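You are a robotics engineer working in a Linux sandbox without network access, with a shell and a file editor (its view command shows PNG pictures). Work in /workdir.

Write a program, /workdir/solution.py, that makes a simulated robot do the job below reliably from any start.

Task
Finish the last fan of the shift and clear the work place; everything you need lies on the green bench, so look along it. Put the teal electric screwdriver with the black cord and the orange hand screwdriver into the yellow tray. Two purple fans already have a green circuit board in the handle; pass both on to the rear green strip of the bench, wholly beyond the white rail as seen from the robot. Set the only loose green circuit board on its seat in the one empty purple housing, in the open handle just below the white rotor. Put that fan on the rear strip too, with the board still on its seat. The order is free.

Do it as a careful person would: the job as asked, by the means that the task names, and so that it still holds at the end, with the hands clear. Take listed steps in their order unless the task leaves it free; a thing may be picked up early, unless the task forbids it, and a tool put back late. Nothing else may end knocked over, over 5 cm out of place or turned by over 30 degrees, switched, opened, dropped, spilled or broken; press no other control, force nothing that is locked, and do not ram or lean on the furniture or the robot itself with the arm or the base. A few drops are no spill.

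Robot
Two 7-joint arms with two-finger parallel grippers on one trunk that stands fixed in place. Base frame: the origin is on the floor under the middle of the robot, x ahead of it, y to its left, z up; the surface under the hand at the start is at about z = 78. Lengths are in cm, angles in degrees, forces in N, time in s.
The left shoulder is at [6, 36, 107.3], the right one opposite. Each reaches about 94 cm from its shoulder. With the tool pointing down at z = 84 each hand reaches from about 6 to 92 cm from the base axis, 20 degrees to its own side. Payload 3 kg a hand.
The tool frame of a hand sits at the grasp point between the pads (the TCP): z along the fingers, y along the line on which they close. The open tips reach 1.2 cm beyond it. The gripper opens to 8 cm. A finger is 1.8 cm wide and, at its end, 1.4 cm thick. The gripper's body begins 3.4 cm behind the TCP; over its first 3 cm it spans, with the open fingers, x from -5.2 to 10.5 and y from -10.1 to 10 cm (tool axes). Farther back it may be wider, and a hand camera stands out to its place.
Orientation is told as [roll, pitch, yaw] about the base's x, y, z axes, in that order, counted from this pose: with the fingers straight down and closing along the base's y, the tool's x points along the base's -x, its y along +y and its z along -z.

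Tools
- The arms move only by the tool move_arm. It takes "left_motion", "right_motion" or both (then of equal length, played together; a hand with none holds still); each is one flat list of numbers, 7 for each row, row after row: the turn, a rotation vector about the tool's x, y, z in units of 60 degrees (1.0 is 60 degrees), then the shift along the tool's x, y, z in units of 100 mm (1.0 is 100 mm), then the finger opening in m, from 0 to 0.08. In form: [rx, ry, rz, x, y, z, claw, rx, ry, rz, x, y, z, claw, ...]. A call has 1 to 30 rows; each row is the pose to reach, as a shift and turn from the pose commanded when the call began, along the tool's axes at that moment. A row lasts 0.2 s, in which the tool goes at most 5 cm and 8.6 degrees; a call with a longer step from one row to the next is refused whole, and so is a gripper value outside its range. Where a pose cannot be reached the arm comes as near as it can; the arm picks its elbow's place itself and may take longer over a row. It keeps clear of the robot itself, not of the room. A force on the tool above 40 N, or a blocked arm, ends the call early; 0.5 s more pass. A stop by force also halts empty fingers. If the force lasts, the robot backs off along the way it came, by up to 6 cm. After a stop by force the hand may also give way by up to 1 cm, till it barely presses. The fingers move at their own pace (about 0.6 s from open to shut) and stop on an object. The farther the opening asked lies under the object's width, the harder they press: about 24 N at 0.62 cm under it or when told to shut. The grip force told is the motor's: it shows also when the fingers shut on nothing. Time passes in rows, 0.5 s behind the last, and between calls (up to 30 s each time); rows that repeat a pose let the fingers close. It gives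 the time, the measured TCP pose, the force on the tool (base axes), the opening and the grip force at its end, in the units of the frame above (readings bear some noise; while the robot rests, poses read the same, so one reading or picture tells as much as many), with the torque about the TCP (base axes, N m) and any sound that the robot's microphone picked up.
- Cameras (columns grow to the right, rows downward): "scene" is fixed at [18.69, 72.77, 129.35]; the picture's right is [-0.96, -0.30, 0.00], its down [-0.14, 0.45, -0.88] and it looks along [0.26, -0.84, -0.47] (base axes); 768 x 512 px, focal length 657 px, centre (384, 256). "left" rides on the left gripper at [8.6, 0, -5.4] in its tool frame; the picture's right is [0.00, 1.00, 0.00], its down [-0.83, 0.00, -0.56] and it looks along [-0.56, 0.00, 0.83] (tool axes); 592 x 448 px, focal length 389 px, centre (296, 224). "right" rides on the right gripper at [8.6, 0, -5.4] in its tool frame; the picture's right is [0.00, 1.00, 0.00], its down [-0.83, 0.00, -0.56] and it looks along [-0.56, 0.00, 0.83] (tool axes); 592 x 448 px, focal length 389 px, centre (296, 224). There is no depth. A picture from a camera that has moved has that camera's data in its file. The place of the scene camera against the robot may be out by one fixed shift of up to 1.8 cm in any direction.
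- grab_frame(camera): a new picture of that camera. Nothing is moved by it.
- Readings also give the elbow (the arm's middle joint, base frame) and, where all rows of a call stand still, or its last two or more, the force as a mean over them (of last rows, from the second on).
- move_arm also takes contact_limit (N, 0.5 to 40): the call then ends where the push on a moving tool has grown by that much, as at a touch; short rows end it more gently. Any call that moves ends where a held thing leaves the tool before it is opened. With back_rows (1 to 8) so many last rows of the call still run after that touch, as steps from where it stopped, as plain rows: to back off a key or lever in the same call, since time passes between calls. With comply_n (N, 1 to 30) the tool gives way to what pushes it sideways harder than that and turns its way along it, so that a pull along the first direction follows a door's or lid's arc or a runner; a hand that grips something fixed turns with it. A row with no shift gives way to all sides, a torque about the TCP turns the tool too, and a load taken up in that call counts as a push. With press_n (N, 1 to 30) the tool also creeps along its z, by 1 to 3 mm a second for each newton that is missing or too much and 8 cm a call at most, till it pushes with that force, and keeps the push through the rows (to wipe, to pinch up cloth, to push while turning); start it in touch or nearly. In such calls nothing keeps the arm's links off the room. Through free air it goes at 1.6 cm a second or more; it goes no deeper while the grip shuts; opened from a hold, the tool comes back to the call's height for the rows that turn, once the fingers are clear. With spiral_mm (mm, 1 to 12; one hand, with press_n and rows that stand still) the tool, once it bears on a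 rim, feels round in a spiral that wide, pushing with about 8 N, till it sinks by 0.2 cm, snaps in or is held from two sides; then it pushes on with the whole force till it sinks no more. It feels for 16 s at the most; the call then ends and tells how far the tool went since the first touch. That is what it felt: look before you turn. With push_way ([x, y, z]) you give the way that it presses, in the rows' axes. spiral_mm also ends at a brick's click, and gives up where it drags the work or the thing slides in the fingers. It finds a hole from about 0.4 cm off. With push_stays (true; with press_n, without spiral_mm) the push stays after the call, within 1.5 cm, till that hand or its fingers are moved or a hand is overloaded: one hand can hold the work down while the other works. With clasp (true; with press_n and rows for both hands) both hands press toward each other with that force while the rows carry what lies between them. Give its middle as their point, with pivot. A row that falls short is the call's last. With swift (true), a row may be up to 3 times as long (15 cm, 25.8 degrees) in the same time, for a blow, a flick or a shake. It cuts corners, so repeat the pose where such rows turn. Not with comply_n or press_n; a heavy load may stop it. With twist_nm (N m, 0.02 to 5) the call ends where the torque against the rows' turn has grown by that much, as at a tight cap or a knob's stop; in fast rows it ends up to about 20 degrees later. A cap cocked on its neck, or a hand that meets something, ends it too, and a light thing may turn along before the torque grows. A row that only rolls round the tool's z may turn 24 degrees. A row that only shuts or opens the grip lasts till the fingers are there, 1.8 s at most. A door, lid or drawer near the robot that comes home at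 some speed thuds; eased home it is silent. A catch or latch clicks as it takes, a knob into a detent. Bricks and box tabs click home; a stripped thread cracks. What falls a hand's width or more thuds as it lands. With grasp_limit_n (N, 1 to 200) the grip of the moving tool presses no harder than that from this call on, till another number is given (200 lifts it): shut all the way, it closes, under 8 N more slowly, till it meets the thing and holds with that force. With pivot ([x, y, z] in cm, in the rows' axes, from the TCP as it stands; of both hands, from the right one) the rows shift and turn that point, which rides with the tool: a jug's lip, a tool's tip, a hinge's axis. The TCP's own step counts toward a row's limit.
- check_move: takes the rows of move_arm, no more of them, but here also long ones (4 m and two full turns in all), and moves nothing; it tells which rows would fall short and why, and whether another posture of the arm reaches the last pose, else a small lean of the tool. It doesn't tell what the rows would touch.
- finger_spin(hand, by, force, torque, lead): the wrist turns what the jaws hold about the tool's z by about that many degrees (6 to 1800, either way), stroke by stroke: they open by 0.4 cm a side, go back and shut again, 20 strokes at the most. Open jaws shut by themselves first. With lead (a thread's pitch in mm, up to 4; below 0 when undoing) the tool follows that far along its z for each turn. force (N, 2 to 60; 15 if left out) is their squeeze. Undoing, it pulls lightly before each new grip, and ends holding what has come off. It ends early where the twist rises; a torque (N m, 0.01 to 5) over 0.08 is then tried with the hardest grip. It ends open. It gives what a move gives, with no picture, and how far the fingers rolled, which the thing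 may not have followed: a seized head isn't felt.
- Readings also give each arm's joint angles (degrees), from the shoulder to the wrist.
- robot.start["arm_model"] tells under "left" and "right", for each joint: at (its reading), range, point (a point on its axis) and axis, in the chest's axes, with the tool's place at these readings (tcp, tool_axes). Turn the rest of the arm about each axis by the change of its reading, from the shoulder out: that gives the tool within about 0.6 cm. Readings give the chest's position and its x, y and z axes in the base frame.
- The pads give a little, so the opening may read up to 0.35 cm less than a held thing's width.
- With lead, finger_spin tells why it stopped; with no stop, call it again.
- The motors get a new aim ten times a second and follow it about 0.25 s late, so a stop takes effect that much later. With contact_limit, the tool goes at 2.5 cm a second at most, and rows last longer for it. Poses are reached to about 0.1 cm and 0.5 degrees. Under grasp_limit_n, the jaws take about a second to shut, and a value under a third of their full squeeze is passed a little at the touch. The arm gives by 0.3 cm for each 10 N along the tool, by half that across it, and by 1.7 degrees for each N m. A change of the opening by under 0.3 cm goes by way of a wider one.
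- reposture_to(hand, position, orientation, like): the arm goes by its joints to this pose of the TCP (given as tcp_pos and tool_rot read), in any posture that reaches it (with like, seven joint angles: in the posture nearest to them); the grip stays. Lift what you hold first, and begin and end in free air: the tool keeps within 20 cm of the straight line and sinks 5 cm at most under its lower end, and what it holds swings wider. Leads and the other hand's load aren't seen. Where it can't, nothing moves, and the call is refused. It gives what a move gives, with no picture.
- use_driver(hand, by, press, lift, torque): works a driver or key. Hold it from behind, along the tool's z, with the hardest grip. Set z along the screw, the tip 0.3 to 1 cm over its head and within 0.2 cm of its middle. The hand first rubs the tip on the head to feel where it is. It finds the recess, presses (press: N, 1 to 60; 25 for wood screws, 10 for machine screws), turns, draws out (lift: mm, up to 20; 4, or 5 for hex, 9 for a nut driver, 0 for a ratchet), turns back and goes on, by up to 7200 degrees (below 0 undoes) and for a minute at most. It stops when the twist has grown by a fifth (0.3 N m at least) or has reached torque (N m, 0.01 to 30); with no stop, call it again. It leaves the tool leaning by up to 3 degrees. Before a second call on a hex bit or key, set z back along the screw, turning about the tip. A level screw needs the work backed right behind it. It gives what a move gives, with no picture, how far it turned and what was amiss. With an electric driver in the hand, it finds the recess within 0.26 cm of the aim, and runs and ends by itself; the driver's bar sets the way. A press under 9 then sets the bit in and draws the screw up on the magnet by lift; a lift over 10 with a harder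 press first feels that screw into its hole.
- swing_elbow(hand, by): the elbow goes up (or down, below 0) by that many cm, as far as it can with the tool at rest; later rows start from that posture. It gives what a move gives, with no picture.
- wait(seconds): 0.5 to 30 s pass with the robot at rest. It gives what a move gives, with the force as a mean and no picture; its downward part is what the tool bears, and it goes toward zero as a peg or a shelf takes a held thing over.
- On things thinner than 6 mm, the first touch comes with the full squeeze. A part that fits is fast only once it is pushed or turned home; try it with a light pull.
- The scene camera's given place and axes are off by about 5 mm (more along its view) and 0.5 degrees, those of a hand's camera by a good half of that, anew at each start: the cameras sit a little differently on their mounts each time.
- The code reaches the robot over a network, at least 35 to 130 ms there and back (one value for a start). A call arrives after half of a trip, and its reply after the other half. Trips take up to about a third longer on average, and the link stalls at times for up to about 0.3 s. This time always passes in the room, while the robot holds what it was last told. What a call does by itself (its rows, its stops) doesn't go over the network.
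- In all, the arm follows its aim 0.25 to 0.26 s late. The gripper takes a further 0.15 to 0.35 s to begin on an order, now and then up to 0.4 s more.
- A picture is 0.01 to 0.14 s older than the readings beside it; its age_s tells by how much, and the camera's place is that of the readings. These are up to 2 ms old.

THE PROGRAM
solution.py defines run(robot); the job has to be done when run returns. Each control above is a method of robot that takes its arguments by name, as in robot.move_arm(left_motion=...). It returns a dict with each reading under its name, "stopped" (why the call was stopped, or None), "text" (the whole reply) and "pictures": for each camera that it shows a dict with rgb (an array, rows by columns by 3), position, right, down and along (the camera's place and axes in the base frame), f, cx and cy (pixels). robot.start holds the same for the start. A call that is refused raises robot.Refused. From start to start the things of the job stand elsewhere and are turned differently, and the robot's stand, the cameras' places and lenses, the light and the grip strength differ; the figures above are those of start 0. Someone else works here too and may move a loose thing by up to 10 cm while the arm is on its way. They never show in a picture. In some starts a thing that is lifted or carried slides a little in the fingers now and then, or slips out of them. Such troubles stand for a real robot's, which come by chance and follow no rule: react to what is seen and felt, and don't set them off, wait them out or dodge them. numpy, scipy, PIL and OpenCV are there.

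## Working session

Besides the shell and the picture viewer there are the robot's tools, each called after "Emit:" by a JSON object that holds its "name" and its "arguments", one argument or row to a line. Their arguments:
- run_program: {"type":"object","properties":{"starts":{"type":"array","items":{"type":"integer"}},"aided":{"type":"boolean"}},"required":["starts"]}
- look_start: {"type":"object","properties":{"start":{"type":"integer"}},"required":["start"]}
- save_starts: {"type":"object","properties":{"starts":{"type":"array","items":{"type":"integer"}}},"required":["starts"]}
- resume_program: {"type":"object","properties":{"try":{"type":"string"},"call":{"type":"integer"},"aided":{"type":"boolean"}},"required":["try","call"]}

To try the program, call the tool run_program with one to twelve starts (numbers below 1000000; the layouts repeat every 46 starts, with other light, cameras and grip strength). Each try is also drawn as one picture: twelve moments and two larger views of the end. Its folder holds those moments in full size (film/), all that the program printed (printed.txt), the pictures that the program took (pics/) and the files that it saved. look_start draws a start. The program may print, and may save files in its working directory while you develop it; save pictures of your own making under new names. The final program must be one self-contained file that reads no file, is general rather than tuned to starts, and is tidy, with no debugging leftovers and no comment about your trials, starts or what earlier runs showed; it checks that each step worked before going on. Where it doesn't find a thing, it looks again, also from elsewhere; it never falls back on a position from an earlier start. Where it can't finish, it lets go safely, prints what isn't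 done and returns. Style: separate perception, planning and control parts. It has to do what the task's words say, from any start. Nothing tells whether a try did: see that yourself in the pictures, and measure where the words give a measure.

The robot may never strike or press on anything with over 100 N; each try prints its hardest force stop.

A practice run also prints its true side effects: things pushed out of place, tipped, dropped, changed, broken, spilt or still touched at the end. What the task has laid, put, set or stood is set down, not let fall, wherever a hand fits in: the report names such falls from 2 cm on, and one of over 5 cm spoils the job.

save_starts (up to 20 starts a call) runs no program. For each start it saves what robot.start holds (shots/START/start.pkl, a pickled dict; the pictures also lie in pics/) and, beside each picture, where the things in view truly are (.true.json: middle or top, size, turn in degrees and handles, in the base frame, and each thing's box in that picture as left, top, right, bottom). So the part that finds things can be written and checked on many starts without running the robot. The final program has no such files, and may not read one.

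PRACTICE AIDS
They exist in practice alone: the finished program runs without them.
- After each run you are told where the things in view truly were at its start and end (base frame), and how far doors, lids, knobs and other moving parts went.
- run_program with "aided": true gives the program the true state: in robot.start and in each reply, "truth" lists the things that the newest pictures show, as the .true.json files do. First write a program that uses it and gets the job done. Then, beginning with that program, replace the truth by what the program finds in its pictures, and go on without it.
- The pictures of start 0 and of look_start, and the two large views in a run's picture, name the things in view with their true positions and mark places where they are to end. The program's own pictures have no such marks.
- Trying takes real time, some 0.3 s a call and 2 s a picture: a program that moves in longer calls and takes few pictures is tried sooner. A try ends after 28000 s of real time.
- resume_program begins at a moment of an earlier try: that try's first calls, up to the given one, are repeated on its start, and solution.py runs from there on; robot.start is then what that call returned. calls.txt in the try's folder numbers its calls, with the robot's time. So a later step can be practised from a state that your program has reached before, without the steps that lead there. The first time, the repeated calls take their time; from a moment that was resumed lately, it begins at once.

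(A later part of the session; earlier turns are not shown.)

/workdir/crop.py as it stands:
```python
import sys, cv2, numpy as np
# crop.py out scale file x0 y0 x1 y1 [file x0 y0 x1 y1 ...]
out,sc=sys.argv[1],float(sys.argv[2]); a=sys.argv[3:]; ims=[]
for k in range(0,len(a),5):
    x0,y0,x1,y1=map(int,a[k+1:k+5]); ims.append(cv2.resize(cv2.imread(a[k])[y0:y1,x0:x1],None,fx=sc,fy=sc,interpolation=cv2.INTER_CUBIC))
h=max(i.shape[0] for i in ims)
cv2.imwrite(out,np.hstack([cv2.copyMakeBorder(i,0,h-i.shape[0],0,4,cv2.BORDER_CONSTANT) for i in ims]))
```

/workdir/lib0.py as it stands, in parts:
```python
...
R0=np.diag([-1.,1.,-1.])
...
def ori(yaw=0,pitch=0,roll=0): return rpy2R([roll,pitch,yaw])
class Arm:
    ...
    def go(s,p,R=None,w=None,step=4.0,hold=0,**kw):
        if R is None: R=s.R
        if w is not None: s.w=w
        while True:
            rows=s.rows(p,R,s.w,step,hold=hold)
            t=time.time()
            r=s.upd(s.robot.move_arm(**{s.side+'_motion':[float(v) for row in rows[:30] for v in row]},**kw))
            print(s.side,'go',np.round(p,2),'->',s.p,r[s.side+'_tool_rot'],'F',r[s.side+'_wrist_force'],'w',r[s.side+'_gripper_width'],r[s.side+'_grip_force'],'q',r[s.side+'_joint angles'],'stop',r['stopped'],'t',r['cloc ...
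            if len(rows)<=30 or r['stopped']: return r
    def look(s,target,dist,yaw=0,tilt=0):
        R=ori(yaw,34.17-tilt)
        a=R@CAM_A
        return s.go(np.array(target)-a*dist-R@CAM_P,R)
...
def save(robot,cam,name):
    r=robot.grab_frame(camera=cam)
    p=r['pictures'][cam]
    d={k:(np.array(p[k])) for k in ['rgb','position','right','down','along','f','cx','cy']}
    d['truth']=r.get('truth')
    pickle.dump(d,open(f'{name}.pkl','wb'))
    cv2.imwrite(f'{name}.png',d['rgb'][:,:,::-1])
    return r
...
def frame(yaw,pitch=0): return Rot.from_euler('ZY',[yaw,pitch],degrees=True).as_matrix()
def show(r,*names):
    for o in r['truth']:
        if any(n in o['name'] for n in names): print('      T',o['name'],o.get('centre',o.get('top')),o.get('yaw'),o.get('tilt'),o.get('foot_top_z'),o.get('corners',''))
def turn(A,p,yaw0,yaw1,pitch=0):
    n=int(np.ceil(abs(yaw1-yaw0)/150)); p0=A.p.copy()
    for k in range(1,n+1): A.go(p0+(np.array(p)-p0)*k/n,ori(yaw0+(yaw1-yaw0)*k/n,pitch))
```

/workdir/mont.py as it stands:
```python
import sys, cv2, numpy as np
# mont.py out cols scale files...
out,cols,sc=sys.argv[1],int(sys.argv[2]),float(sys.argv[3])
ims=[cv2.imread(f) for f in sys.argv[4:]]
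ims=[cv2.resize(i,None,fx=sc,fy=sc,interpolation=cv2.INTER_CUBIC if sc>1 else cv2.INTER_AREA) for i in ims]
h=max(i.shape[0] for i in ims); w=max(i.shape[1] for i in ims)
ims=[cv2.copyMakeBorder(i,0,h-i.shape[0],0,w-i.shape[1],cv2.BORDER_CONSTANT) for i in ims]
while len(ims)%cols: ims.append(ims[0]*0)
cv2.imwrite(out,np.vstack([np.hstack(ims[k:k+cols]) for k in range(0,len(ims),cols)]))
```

View /workdir/v/a.png

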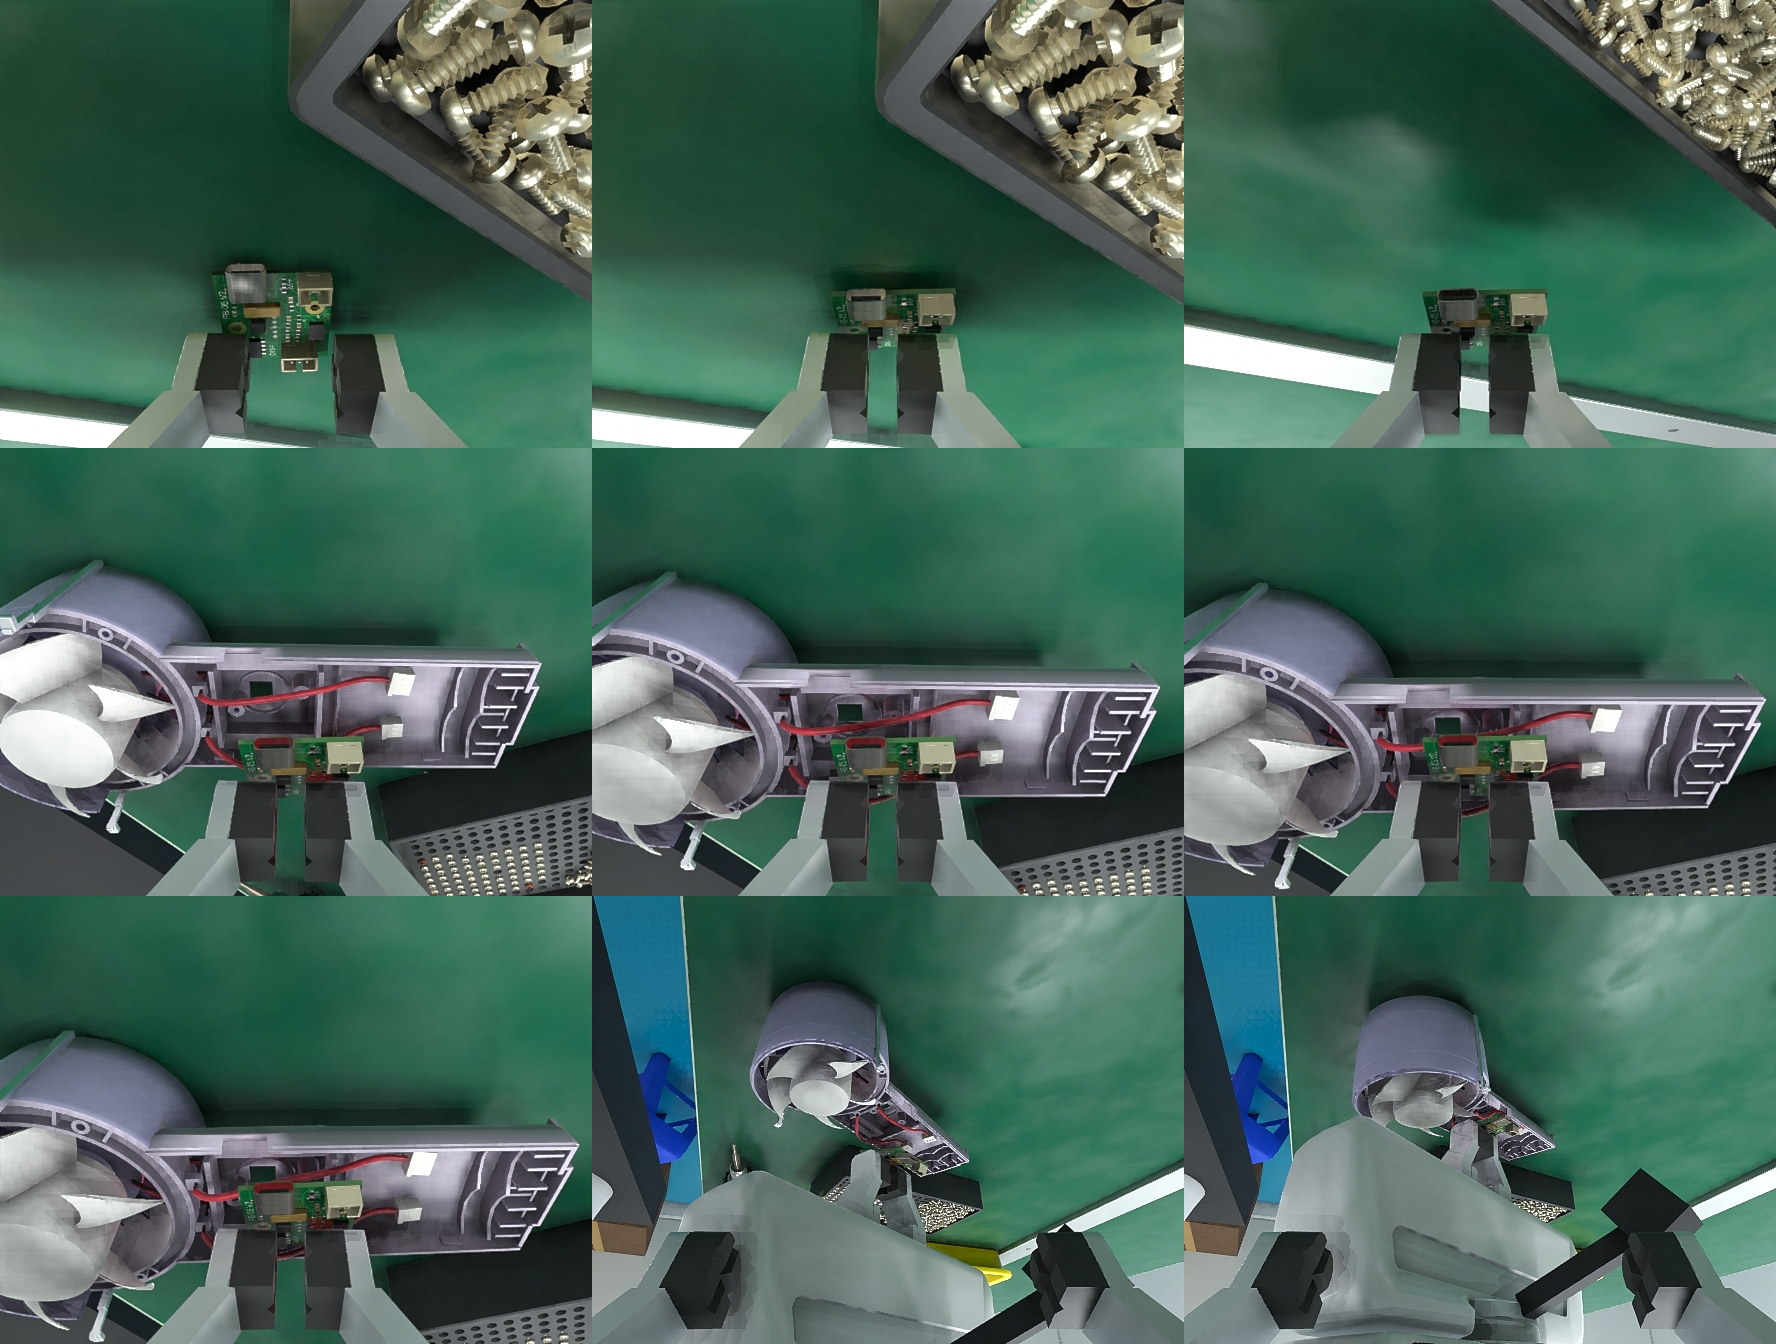

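```bash
cd /workdir; d=runs/004_start0; python3 crop.py v/a.png 3.3 $d/at.png 200 250 400 430 $d/shut.png 200 250 400 430 $d/d0.png 200 250 400 430;  python3 crop.py v/b.png 3.3 $d/l0.png 230 190 430 370 $d/d2.png 180 230 380 410 $d/done.png 200 150 400 330; python3 mont.py v/a.png 1 1 v/a.png v/b.png
```

```text
(no output)
```

View /workdir/v/a.png

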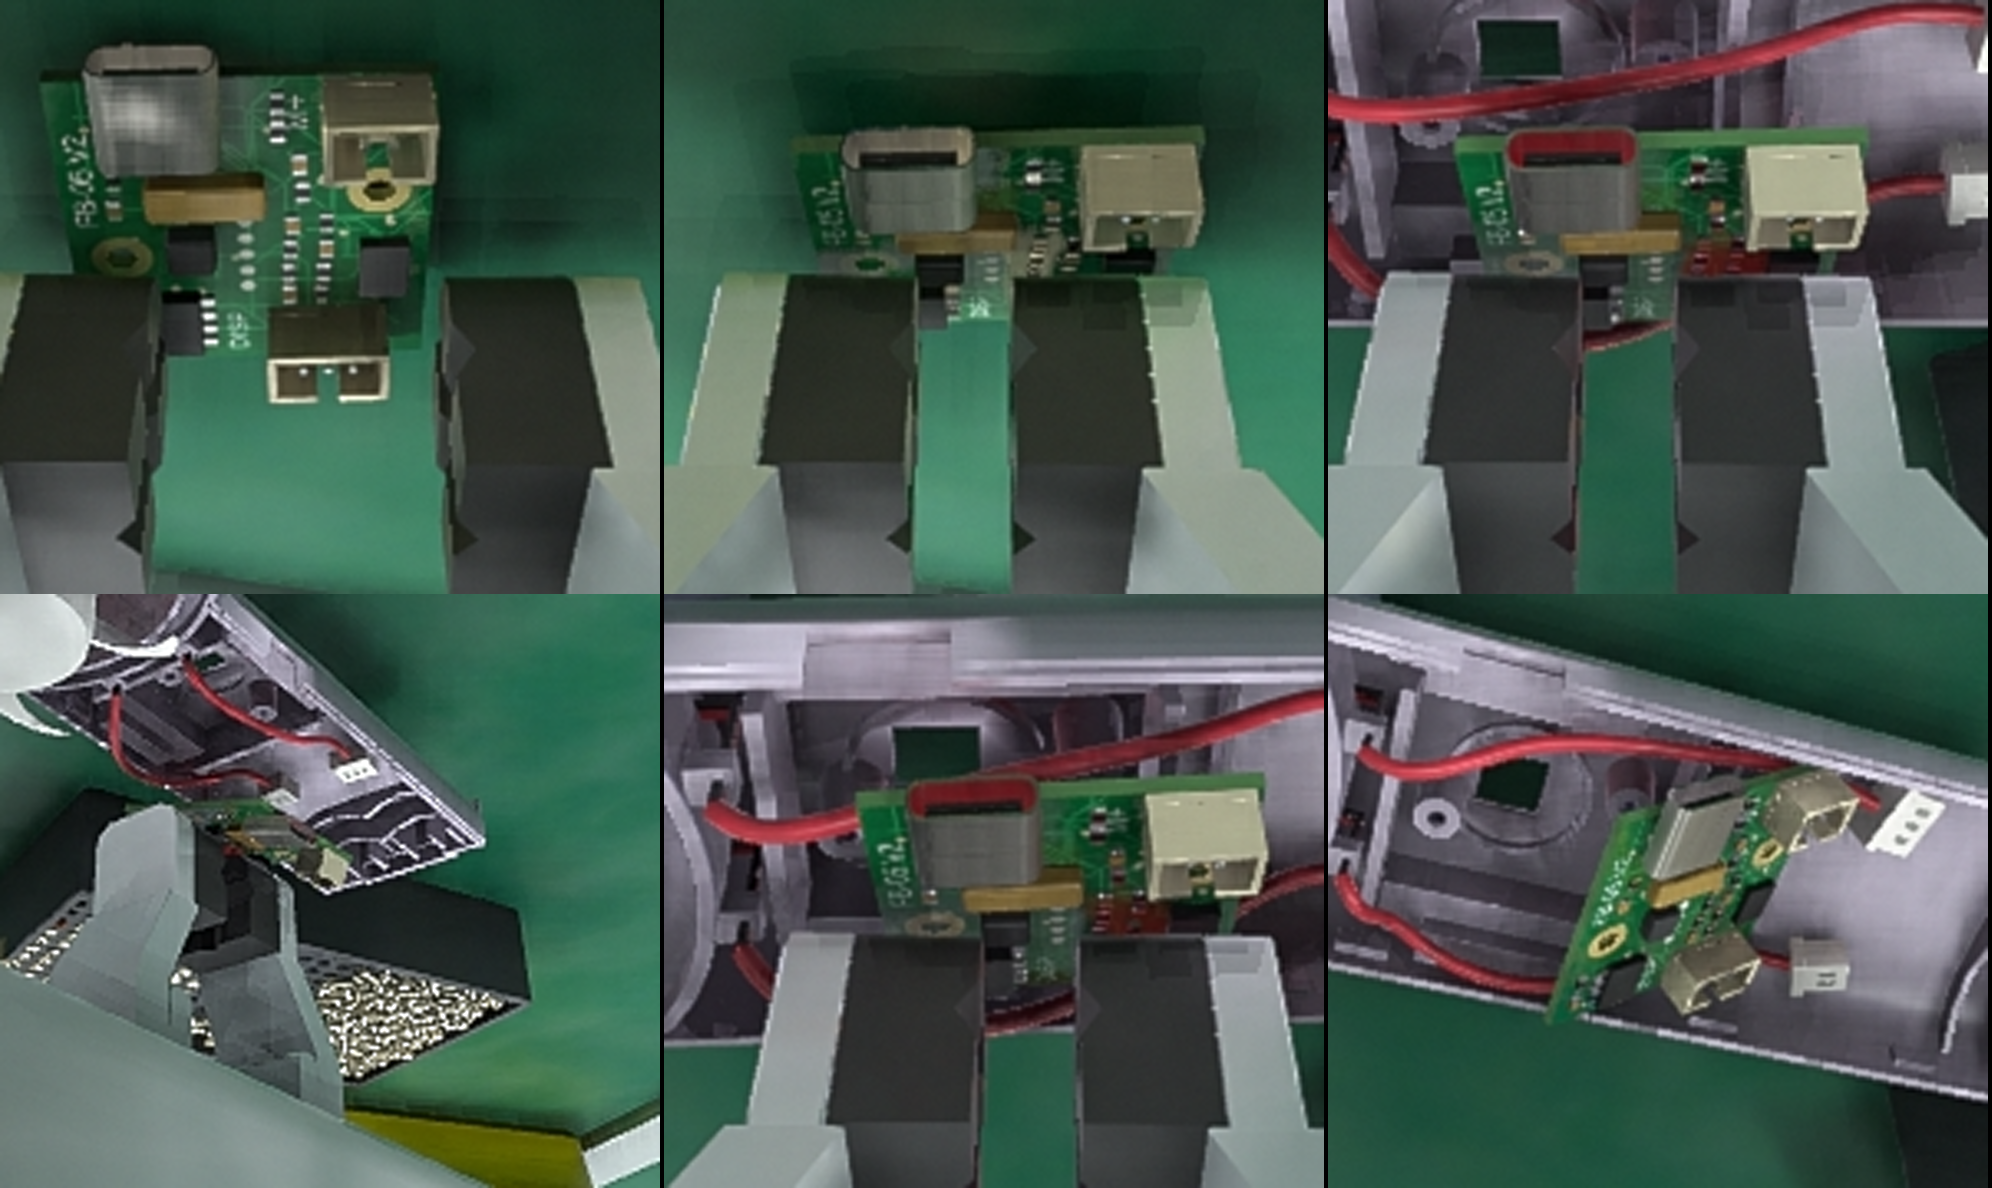

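```bash
cd /workdir; python3 - <<'E'
s=open('lib0.py').read()
s=s.replace("""            print(s.side,'go',np.round(p,2),'->',s.p,r[s.side+'_tool_rot'],'F',r[s.side+'_wrist_force'],'w',r[s.side+'_gripper_width'],r[s.side+'_grip_force'],'q',r[s.side+'_joint angles'],'stop',r['stopped'],'t',r['clock'],'real %.1f'%(time.time()-t))""",
"""            print(s.side[0],np.round(p,2),'e',np.round(s.p-p,2),r[s.side+'_tool_rot'],'F',r[s.side+'_wrist_force'],'w',r[s.side+'_gripper_width'],r[s.side+'_grip_force'],r['stopped'] or '','t',r['clock'])""")
s+='''
def trim(A,p,R,tol=0.035,n=6):
    for k in range(n):
        if np.linalg.norm(A.p-p)<tol: break
        A.go(A.p+(p-A.p)*0.7,A.R,hold=1)
'''
open('lib0.py','w').write(s)
E
cat > body.py <<'E'
def run(robot):
    L=Arm(robot,'left'); A=Arm(robot,'right')
    L.go([45,40,110],ori(0))
    B=frame(-155.5,12); ob=np.array([56.3,-17.8,78])+frame(-155)@np.array([-0.1,0.12,0.42])
    Rt=frame(180)@R0     # tool in board frame
    g=np.array([-0.4,0,-0.25+1.2])
    R=B@Rt; p=ob+B@g
    A.go(p-R[:,2]*6,R,0.040)
    A.go(p-R[:,2]*1.5,R,hold=2)
    A.go(p,R,step=0.5,contact_limit=4); trim(A,p,R); save(robot,'right','at')
    A.go(A.p,A.R,0.0,hold=5,grasp_limit_n=8); r=save(robot,'right','shut'); show(r,'circuit')
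    A.go(A.p+[0,0,3],A.R,step=1); r=save(robot,'right','up'); show(r,'circuit')
    A.go(A.p+[0,0,8],ori(24.5))
    F=frame(56.3); of=np.array([36.5,-0.1,78])+frame(56)@np.array([0.06,-0.76,3.14])
    p=of+F@g; R=F@Rt
    turn(A,p+[0,0,8],24.5,236.3)
    A.go(p+[0,0,2.5],R,hold=2); r=save(robot,'right','over'); show(r,'circuit','current','lead','plug')
    for k,h in enumerate([1.7,1.3,1.0,0.78]):
        A.go(p+[0,0,h],R,step=0.2,hold=2); trim(A,p+[0,0,h],R,n=3); r=save(robot,'right',f'd{k}'); show(r,'circuit','current fan h','lead'); 
    A.go(A.p,A.R,0.033,hold=4); r=save(robot,'right','open'); show(r,'circuit','current fan h')
    A.go(A.p+[0,0,5],A.R,step=1); r=save(robot,'right','done'); show(r,'circuit','current','lead','plug')
    A.look(of,13,236.3,10); save(robot,'right','top')
E
cat lib0.py body.py > solution.py
```

```text
(no output)
```

Emit:
{"name": "run_program", "arguments": {
  "starts": [0],
  "aided": true
}}

```text
start 0: the program ran to its end; ended at 54 s after 45 calls; force stops 0; side effects: none; picture: runs/005_start0/film.png
truly, at the start (base frame, cm): electric screwdriver middle [29.7, -26.0, 79.9], turned 7.0 degrees; yellow tray middle [50.8, -39.7, 80.0], turned -91.0 degrees; hand screwdriver middle [47.1, 21.3, 79.5], turned -76.0 degrees; right finished fan housing middle [63.0, 18.7, 81.3], turned -93.0 degrees; rear bench strip top [84.0, 1.0, 78.0], turned -90.0 degrees; left finished fan housing middle [63.0, 28.0, 81.3], turned -96.0 degrees; circuit board middle [56.3, -17.8, 78.4], turned -155.0 degrees; current fan board seat top [37.2, -0.2, 80.8], turned 56.0 degrees; current fan housing middle [36.5, -0.1, 80.5], turned 56.0 degrees; display lead middle [61.3, 18.0, 82.4]; motor lead middle [62.2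, 20.5, 82.6]; wide display plug middle [58.3, 18.7, 81.6], turned 57.0 degrees; fitted circuit board middle [62.3, 18.5, 82.1], turned -93.0 degrees; narrow motor plug middle [60.6, 21.5, 81.5], turned -93.0 degrees; display lead middle [62.0, 26.2, 82.6]; wide display plug middle [60.3, 25.6, 81.5], turned -96.0 degrees
truly, at the end (base frame, cm): yellow tray middle [50.8, -39.7, 80.0], turned -91.0 degrees; hand screwdriver middle [47.1, 21.3, 79.5], turned -76.0 degrees; right finished fan housing middle [63.0, 18.7, 81.3], turned -93.0 degrees; rear bench strip top [84.0, 1.0, 78.0], turned -90.0 degrees; left finished fan housing middle [63.0, 28.0, 81.3], turned -96.0 degrees; circuit board middle [37.2, -0.3, 82.0], turned 55.0 degrees; current fan board seat top [37.1, -0.2, 80.8], turned 55.0 degrees; current fan housing middle [36.3, -0.1, 80.5], turned 55.0 degrees; motor lead middle [36.8, -2.1, 81.4]; display lead middle [38.2, -0.2, 81.5]; narrow motor plug middle [39.6, -3.8, 80.8], turned -116.0 degrees; wide display plug middle [40.6, -2.1, 80.8], turned 30.0 degrees; current fan rotor middle [32.4, 2.7, 82.0], turned to -6.4 degrees (shut 0.0, open 360.0); screw middle [40.8, -13.8, 80.1], turned -18.0 degrees; screwdriver bit middle [28.6, -13.2, 79.9], turned to -0.0 degrees (shut 0.0, open 360.0); screw middle [41.4, -13.9, 80.1], turned -14.0 degrees
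truly, parts that move: torque ring turns from 0 (shut) to 180 (open) degrees: 45 at the start, 45 to 45 on the way, 45 at the end; screwdriver bit turns from 0 (shut) to 360 (open) degrees: -0 at the start, -0 to -0 on the way, -0 at the end; start lever turns from 0 (shut) to 8 (open) degrees: -0 at the start, -0 to -0 on the way, -0 at the end; current fan rotor turns from 0 (shut) to 360 (open) degrees: -0 at the start, -6.4 to 2.1 on the way, -6.4 at the end
 [36.94 -0.79 83.11] e [ 0.03 -0.05  0.02] [0.0, 0.3, -123.9] F [0.5, 0.4, 2.4] w 2.75 6.8  t 41.1
r [36.95 -0.82 83.1 ] e [-0.02  0.04 -0.01] [0.0, 0.2, -123.9] F [0.0, -2.3, 2.9] w 2.75 6.7  t 42.1
      T circuit board [37.3, -0.2, 82.3] 57.0 2 [81.7, 82.8] 
      T current fan housing [36.5, -0.1, 80.5] 56.0 0 [78.0, 83.0] 
      T display lead [38.4, -0.2, 81.5] None None None [[40.6, -1.9, 80.8], [36.0, 1.3, 81.7], [36.0, 1.3, 81.7], [40.6, -1.9, 80.8]]
      T motor lead [37.0, -2.1, 81.3] None None None [[39.6, -3.6, 80.8], [35.2, 0.0, 81.7], [35.2, 0.0, 81.7], [39.6, -3.6, 80.8]]
r [36.94 -0.81 82.87] e [ 0.02 -0.01  0.1 ] [-0.4, -0.1, -123.9] F [1.4, -1.0, 6.0] w 2.75 6.7  t 43.7
r [36.95 -0.81 82.9 ] e [ 0.   -0.01  0.07] [-0.4, -0.1, -123.9] F [0.2, -0.3, 5.4] w 2.75 6.6  t 44.8
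r [36.94 -0.81 82.9 ] e [ 0.08 -0.07  0.02] [-0.4, -0.1, -123.9] F [0.2, -0.6, 6.7] w 2.75 6.5  t 45.8
r [36.97 -0.83 82.88] e [ 0.03 -0.04  0.02] [-0.4, -0.1, -123.9] F [1.4, -0.7, 8.5] w 2.75 6.2  t 46.8
      T circuit board [37.4, -0.3, 82.0] 56.0 2 [81.5, 82.6] 
      T current fan housing [36.6, -0.1, 80.4] 56.0 2 [77.5, 83.3] 
      T motor lead [37.1, -2.2, 81.2] None None None [[39.6, -3.7, 80.5], [35.2, -0.1, 81.6], [35.2, -0.1, 81.6], [39.6, -3.7, 80.5]]
      T display lead [38.5, -0.3, 81.4] None None None [[40.8, -1.9, 80.6], [36.1, 1.2, 81.7], [36.1, 1.2, 81.7], [40.8, -1.9, 80.6]]
r [37.   -0.87 82.9 ] e [0.05 0.   0.21] [-0.4, -0.2, -123.8] F [0.7, 0.5, 2.2] w 3.24 0.1  t 50.2
      T circuit board [37.3, -0.3, 82.0] 56.0 12 [81.1, 82.9] 
      T current fan housing [36.5, -0.1, 80.5] 56.0 0 [78.0, 83.0] 
r [37.05 -0.87 88.11] e [-0.21  0.14 -0.42] [-0.4, -0.1, -123.9] F [0.5, 0.6, -0.2] w 3.24 0.1  t 52.0
      T circuit board [37.2, -0.3, 82.0] 55.0 12 [81.1, 82.9] 
      T current fan board seat [37.1, -0.2, 80.8] 55.0 None None 
      T current fan housing [36.3, -0.1, 80.5] 55.0 0 [78.0, 83.0] 
      T display lead [38.2, -0.2, 81.5] None None None [[40.5, -1.9, 80.8], [35.9, 1.3, 81.7], [35.9, 1.3, 81.7], [40.5, -1.9, 80.8]]
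      T motor lead [36.8, -2.1, 81.4] None None None [[39.4, -3.7, 80.8], [35.0, 0.0, 81.7], [35.0, 0.0, 81.7], [39.4, -3.7, 80.8]]
      T wide display plug [40.6, -2.1, 80.8] 30.0 90 [80.5, 81.0] 
      T current fan rotor [32.4, 2.7, 82.0] None None None 
      T narrow motor plug [39.6, -3.8, 80.8] -116.0 90 [80.4, 81.1] 
r [35.29 -3.29 85.49] e [ 0.06 -0.1  -0.  ] [0.1, 24.3, -123.4] F [-0.1, 0.3, 0.4] w 3.24 0.0  t 53.6
```

```bash
cd /workdir; d=$(ls -d runs/* | tail -1); cut -c1-170 $d/printed.txt | head -52; python3 crop.py v/a.png 2.2 $d/at.png 150 200 450 430 $d/up.png 150 200 450 430 $d/d0.png 150 200 450 430;  python3 crop.py v/b.png 2.2 $d/d1.png 150 200 450 430 $d/d3.png 150 200 450 430 $d/open.png 150 200 450 430; python3 crop.py v/c.png 3.3 $d/done.png 150 130 450 330 $d/top.png 150 130 450 330; python3 mont.py v/a.png 1 1 v/a.png v/b.png v/c.png
```

```text
l [ 45  40 110] e [ 0.09  0.01 -0.02] [0.0, 0.0, 0.0] F [0.1, 0.0, 0.9] w 8.0 0.0  t 2.6
r [ 55.48 -18.3   85.3 ] e [-0.13  0.15  0.04] [0.1, -12.1, 24.7] F [0.2, -0.3, 0.0] w 3.98 0.0  t 4.2
r [ 56.33 -17.92  80.9 ] e [ 0.06 -0.19  0.02] [0.1, -12.1, 24.5] F [-0.5, 0.3, -0.5] w 3.98 0.1  t 5.7
r [ 56.62 -17.79  79.43] e [0.06 0.03 0.04] [-0.2, -12.0, 24.2] F [1.2, -0.1, 0.3] w 3.98 0.1  t 7.2
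r [ 56.64 -17.78  79.44] e [ 0.04  0.03 -0.04] [-0.1, -12.0, 24.2] F [0.6, -0.1, 1.0] w 3.98 0.1  t 8.2
r [ 56.64 -17.78  79.42] e [ 0.04  0.03 -0.02] [-0.1, -12.0, 24.2] F [-0.6, -0.5, 1.4] w 3.98 0.1  t 9.2
r [ 56.64 -17.78  79.42] e [-0.07 -0.12 -0.03] [-0.2, -12.0, 24.2] F [-0.2, -0.9, 0.7] w 3.98 0.1  t 10.3
r [ 56.6  -17.82  79.42] e [ 0.06  0.08 -0.01] [-0.2, -12.0, 24.2] F [0.9, 0.9, 0.3] w 3.98 0.0  t 11.3
r [ 56.63 -17.77  79.43] e [-0.07 -0.01 -0.03] [-0.2, -12.0, 24.2] F [0.4, 0.2, 0.2] w 3.98 0.1  t 12.4
r [ 56.6  -17.78  79.42] e [ 0.05  0.02 -0.02] [-0.2, -12.0, 24.2] F [-1.3, -0.3, 0.7] w 3.98 0.0  t 13.4
r [ 56.65 -17.76  79.4 ] e [0. 0. 0.] [-0.2, -12.0, 24.2] F [0.0, 0.4, -0.1] w 2.75 6.8  t 16.6
      T circuit board [56.2, -17.9, 78.5] -155.0 11 [77.6, 79.3] 
r [ 56.65 -17.76  82.4 ] e [ 0.07  0.02 -0.01] [-0.2, -12.0, 24.3] F [0.9, 0.7, -0.5] w 2.75 7.3  t 18.0
      T circuit board [56.3, -17.9, 81.5] -155.0 11 [80.6, 82.3] 
r [ 56.72 -17.74  90.39] e [-0.14  0.09 -0.02] [0.0, 0.2, 24.5] F [0.3, 1.1, 1.0] w 2.75 7.0  t 19.4
r [46.76 -9.23 90.23] e [ 0.11 -0.09  0.12] [-0.1, 0.3, 130.2] F [0.1, -0.2, -0.5] w 2.75 6.9  t 23.0
r [36.94 -0.81 90.09] e [ 0.01 -0.04 -0.02] [-0.2, 0.2, -123.8] F [1.1, 0.4, 0.2] w 2.75 6.7  t 26.6
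r [36.94 -0.81 84.59] e [-0.01  0.23  0.05] [-0.2, -0.1, -123.4] F [-0.5, 0.0, -1.2] w 2.75 6.8  t 28.1
      T circuit board [37.2, 0.0, 83.8] 57.0 2 [83.3, 84.4] 
      T current fan board seat [37.2, -0.2, 80.8] 56.0 None None 
      T current fan housing [36.5, -0.1, 80.5] 56.0 0 [78.0, 83.0] 
      T motor lead [37.0, -2.1, 81.6] None None None [[39.6, -3.4, 80.8], [35.1, 0.0, 81.7], [35.1, 0.0, 81.7], [39.6, -3.4, 80.8]]
      T display lead [38.4, -0.2, 81.6] None None None [[40.6, -1.8, 80.8], [36.0, 1.3, 81.7], [36.0, 1.3, 81.7], [40.6, -1.8, 80.8]]
      T narrow motor plug [39.8, -3.6, 80.8] 172.0 90 [80.5, 81.0] 
      T wide display plug [40.8, -2.0, 80.8] 141.0 91 [80.5, 81.0] 
      T current fan rotor [32.5, 2.6, 82.0] None None None 
r [36.94 -0.81 83.79] e [-0.04 -0.27  0.01] [-0.2, -0.1, -123.4] F [0.4, 0.6, 0.7] w 2.75 7.2  t 30.3
r [36.93 -0.89 83.79] e [ 0.04  0.01 -0.07] [-0.2, -0.1, -123.4] F [-0.7, -0.8, -0.3] w 2.75 7.0  t 31.3
r [36.95 -0.83 83.77] e [ 0.02 -0.05 -0.05] [-0.2, -0.1, -123.4] F [0.6, 0.1, 0.6] w 2.75 6.8  t 32.4
r [36.95 -0.83 83.77] e [-0.15  0.01  0.08] [-0.2, -0.1, -123.4] F [0.1, -0.5, 0.1] w 2.75 6.7  t 33.4
      T circuit board [37.2, -0.3, 83.0] 57.0 2 [82.5, 83.6] 
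      T current fan housing [36.5, -0.1, 80.5] 56.0 0 [78.0, 83.0] 
      T motor lead [37.0, -2.1, 81.6] None None None [[39.6, -3.4, 80.8], [35.1, 0.0, 81.8], [35.1, 0.0, 81.8], [39.6, -3.4, 80.8]]
      T display lead [38.4, -0.2, 81.6] None None None [[40.6, -1.8, 80.8], [36.0, 1.3, 81.7], [36.0, 1.3, 81.7], [40.6, -1.8, 80.8]]
r [36.94 -0.81 83.39] e [0.04 0.12 0.05] [0.5, 0.0, -123.9] F [0.1, -0.4, -0.1] w 2.75 6.7  t 35.2
r [36.95 -0.77 83.4 ] e [ 0.06 -0.01 -0.06] [0.5, -0.1, -123.9] F [0.1, 0.6, 0.4] w 2.75 6.9  t 36.3
r [36.96 -0.8  83.38] e [-0.02 -0.03  0.08] [0.5, 0.0, -123.9] F [-0.9, 0.6, -0.3] w 2.75 6.5  t 37.3
r [36.94 -0.81 83.41] e [-0.01 -0.02 -0.07] [0.5, -0.1, -123.9] F [-0.4, 0.2, -0.1] w 2.75 7.0  t 38.4
      T circuit board [37.3, -0.3, 82.5] 57.0 2 [82.0, 83.1] 
      T current fan housing [36.5, -0.1, 80.5] 56.0 0 [78.0, 83.0] 
      T motor lead [37.0, -2.1, 81.5] None None None [[39.6, -3.5, 80.8], [35.1, 0.0, 81.7], [35.1, 0.0, 81.7], [39.6, -3.5, 80.8]]
      T display lead [38.4, -0.2, 81.6] None None None [[40.6, -1.9, 80.8], [36.0, 1.3, 81.7], [36.0, 1.3, 81.7], [40.6, -1.9, 80.8]]
r [36.94 -0.81 83.09] e [-0.01  0.05  0.07] [0.0, 0.2, -123.9] F [0.3, -0.6, 1.8] w 2.75 6.8  t 40.0
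r [36.94 -0.79 83.11] e [ 0.03 -0.05  0.02] [0.0, 0.3, -123.9] F [0.5, 0.4, 2.4] w 2.75 6.8  t 41.1
r [36.95 -0.82 83.1 ] e [-0.02  0.04 -0.01] [0.0, 0.2, -123.9] F [0.0, -2.3, 2.9] w 2.75 6.7  t 42.1
      T circuit board [37.3, -0.2, 82.3] 57.0 2 [81.7, 82.8] 
      T current fan housing [36.5, -0.1, 80.5] 56.0 0 [78.0, 83.0] 
      T display lead [38.4, -0.2, 81.5] None None None [[40.6, -1.9, 80.8], [36.0, 1.3, 81.7], [36.0, 1.3, 81.7], [40.6, -1.9, 80.8]]
      T motor lead [37.0, -2.1, 81.3] None None None [[39.6, -3.6, 80.8], [35.2, 0.0, 81.7], [35.2, 0.0, 81.7], [39.6, -3.6, 80.8]]
r [36.94 -0.81 82.87] e [ 0.02 -0.01  0.1 ] [-0.4, -0.1, -123.9] F [1.4, -1.0, 6.0] w 2.75 6.7  t 43.7
r [36.95 -0.81 82.9 ] e [ 0.   -0.01  0.07] [-0.4, -0.1, -123.9] F [0.2, -0.3, 5.4] w 2.75 6.6  t 44.8
r [36.94 -0.81 82.9 ] e [ 0.08 -0.07  0.02] [-0.4, -0.1, -123.9] F [0.2, -0.6, 6.7] w 2.75 6.5  t 45.8
```

View /workdir/v/a.png

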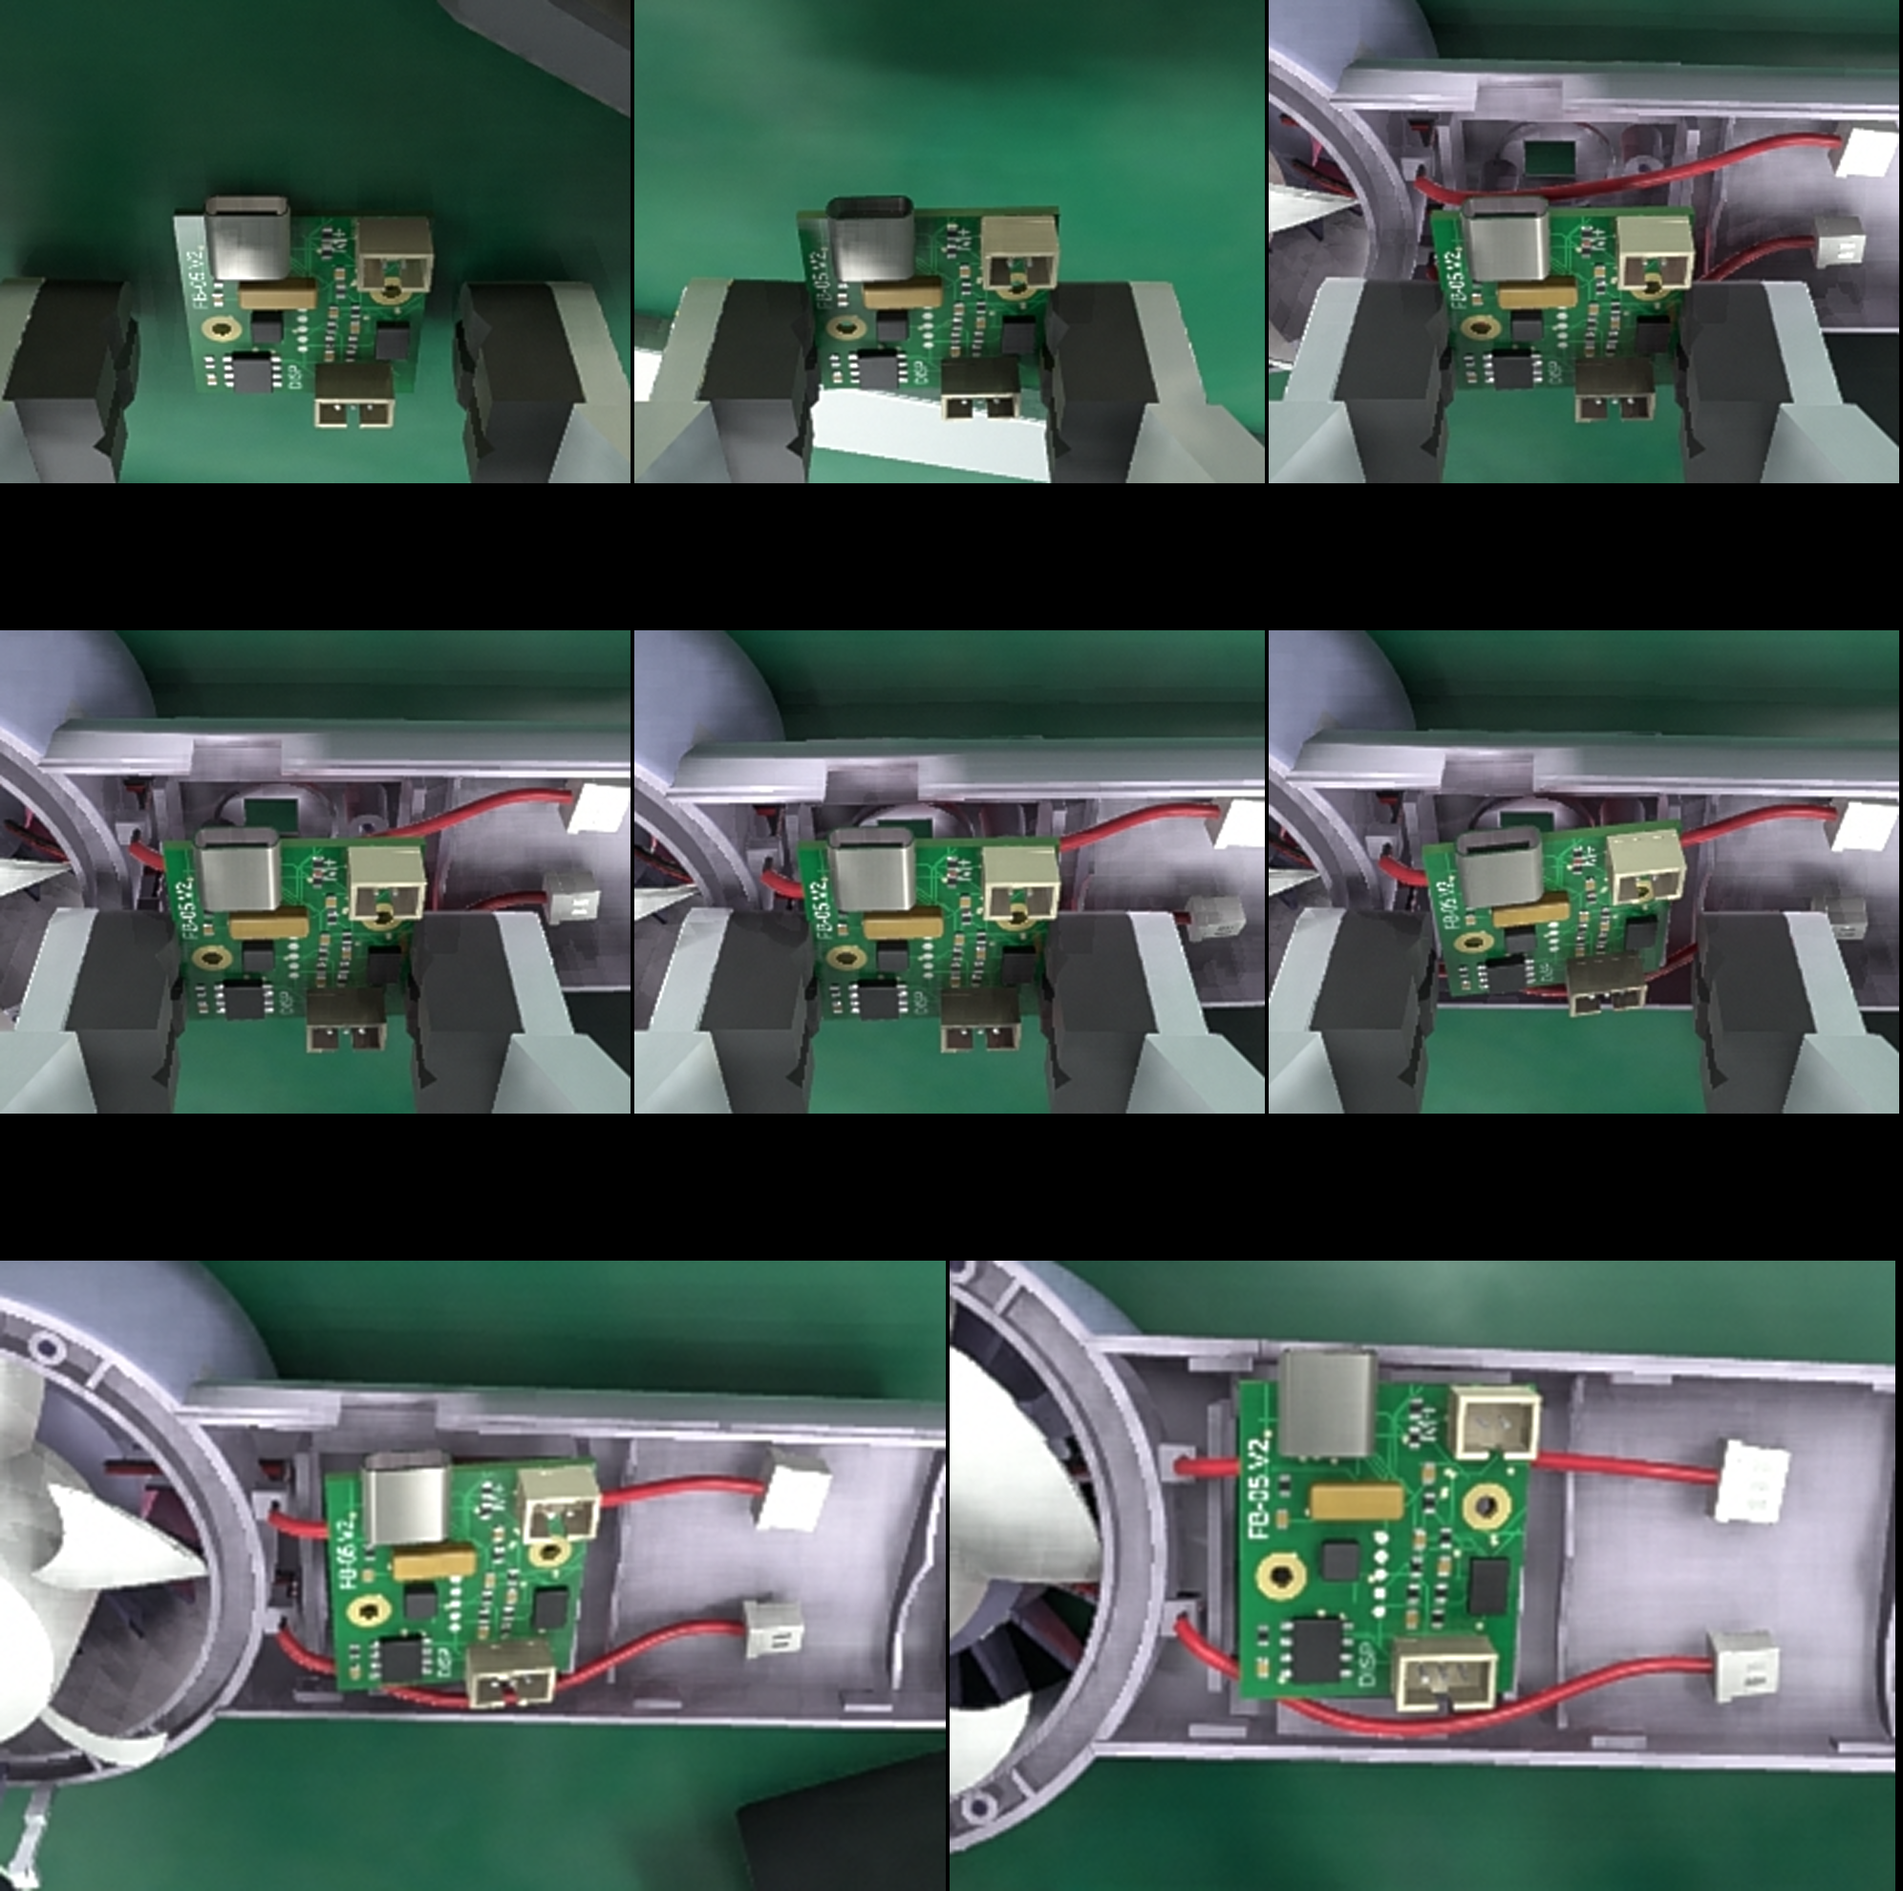

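```bash
cd /workdir; cat > body.py <<'E'
def run(robot):
    L=Arm(robot,'left'); A=Arm(robot,'right')
    L.go([45,40,110],ori(0))
    F=frame(56.3); of=np.array([36.5,-0.1,78])
    W=lambda x,y,z: of+F@np.array([x,y,z])
    Y=56.3+90   # camera on the handle side
    A.go(W(1.0,-1.2,12),ori(Y-60),0.012)
    A.go(W(1.0,-1.2,7),ori(Y),hold=1); save(robot,'right','pre')
    for side,(x,sg) in enumerate([(1.0,1),(-1.9,-1)]):
        A.go(W(x,-1.2,7),ori(Y),0.012,hold=1)
        p=W(x,-1.2,3.72+1.2)
        A.go(p,ori(Y),step=0.4,hold=1); trim(A,p,ori(Y),0.06,2); save(robot,'right',f'at{side}')
        A.go(A.p,A.R,0.0,hold=5,grasp_limit_n=8); r=save(robot,'right',f'shut{side}'); show(r,'current fan h','lead')
        anchor=np.array([0.87*sg,1.15]); v=np.array([x,-1.2])-anchor; ang0=np.arctan2(v[0],-v[1]); rad=np.linalg.norm(v)
        A.go(W(*(anchor+v*0.9),3.72+1.2+0.9),ori(Y),step=0.3)
        for a in (30,60,90):
            t=np.radians(a*sg); t=ang0+(t-ang0)*1
            A.go(W(*(anchor+0.9*rad*np.array([np.sin(t),-np.cos(t)])),3.72+1.2+0.9),ori(Y+np.degrees(t-ang0)),step=0.3)
        r=save(robot,'right',f'out{side}'); show(r,'current fan h','lead','plug')
        A.go(A.p+[0,0,-0.7],A.R,step=0.3)
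        A.go(A.p,A.R,0.012,hold=3)
        A.go(A.p+[0,0,3],A.R,step=0.5)
        A.look(W(0,-1,3),14,Y,10); r=save(robot,'right',f'top{side}'); show(r,'current fan h','lead','plug')
    robot.wait(seconds=10)
    r=save(robot,'right',f'top2'); show(r,'current fan h','lead','plug')
E
cat lib0.py body.py > solution.py
```

```text
(no output)
```

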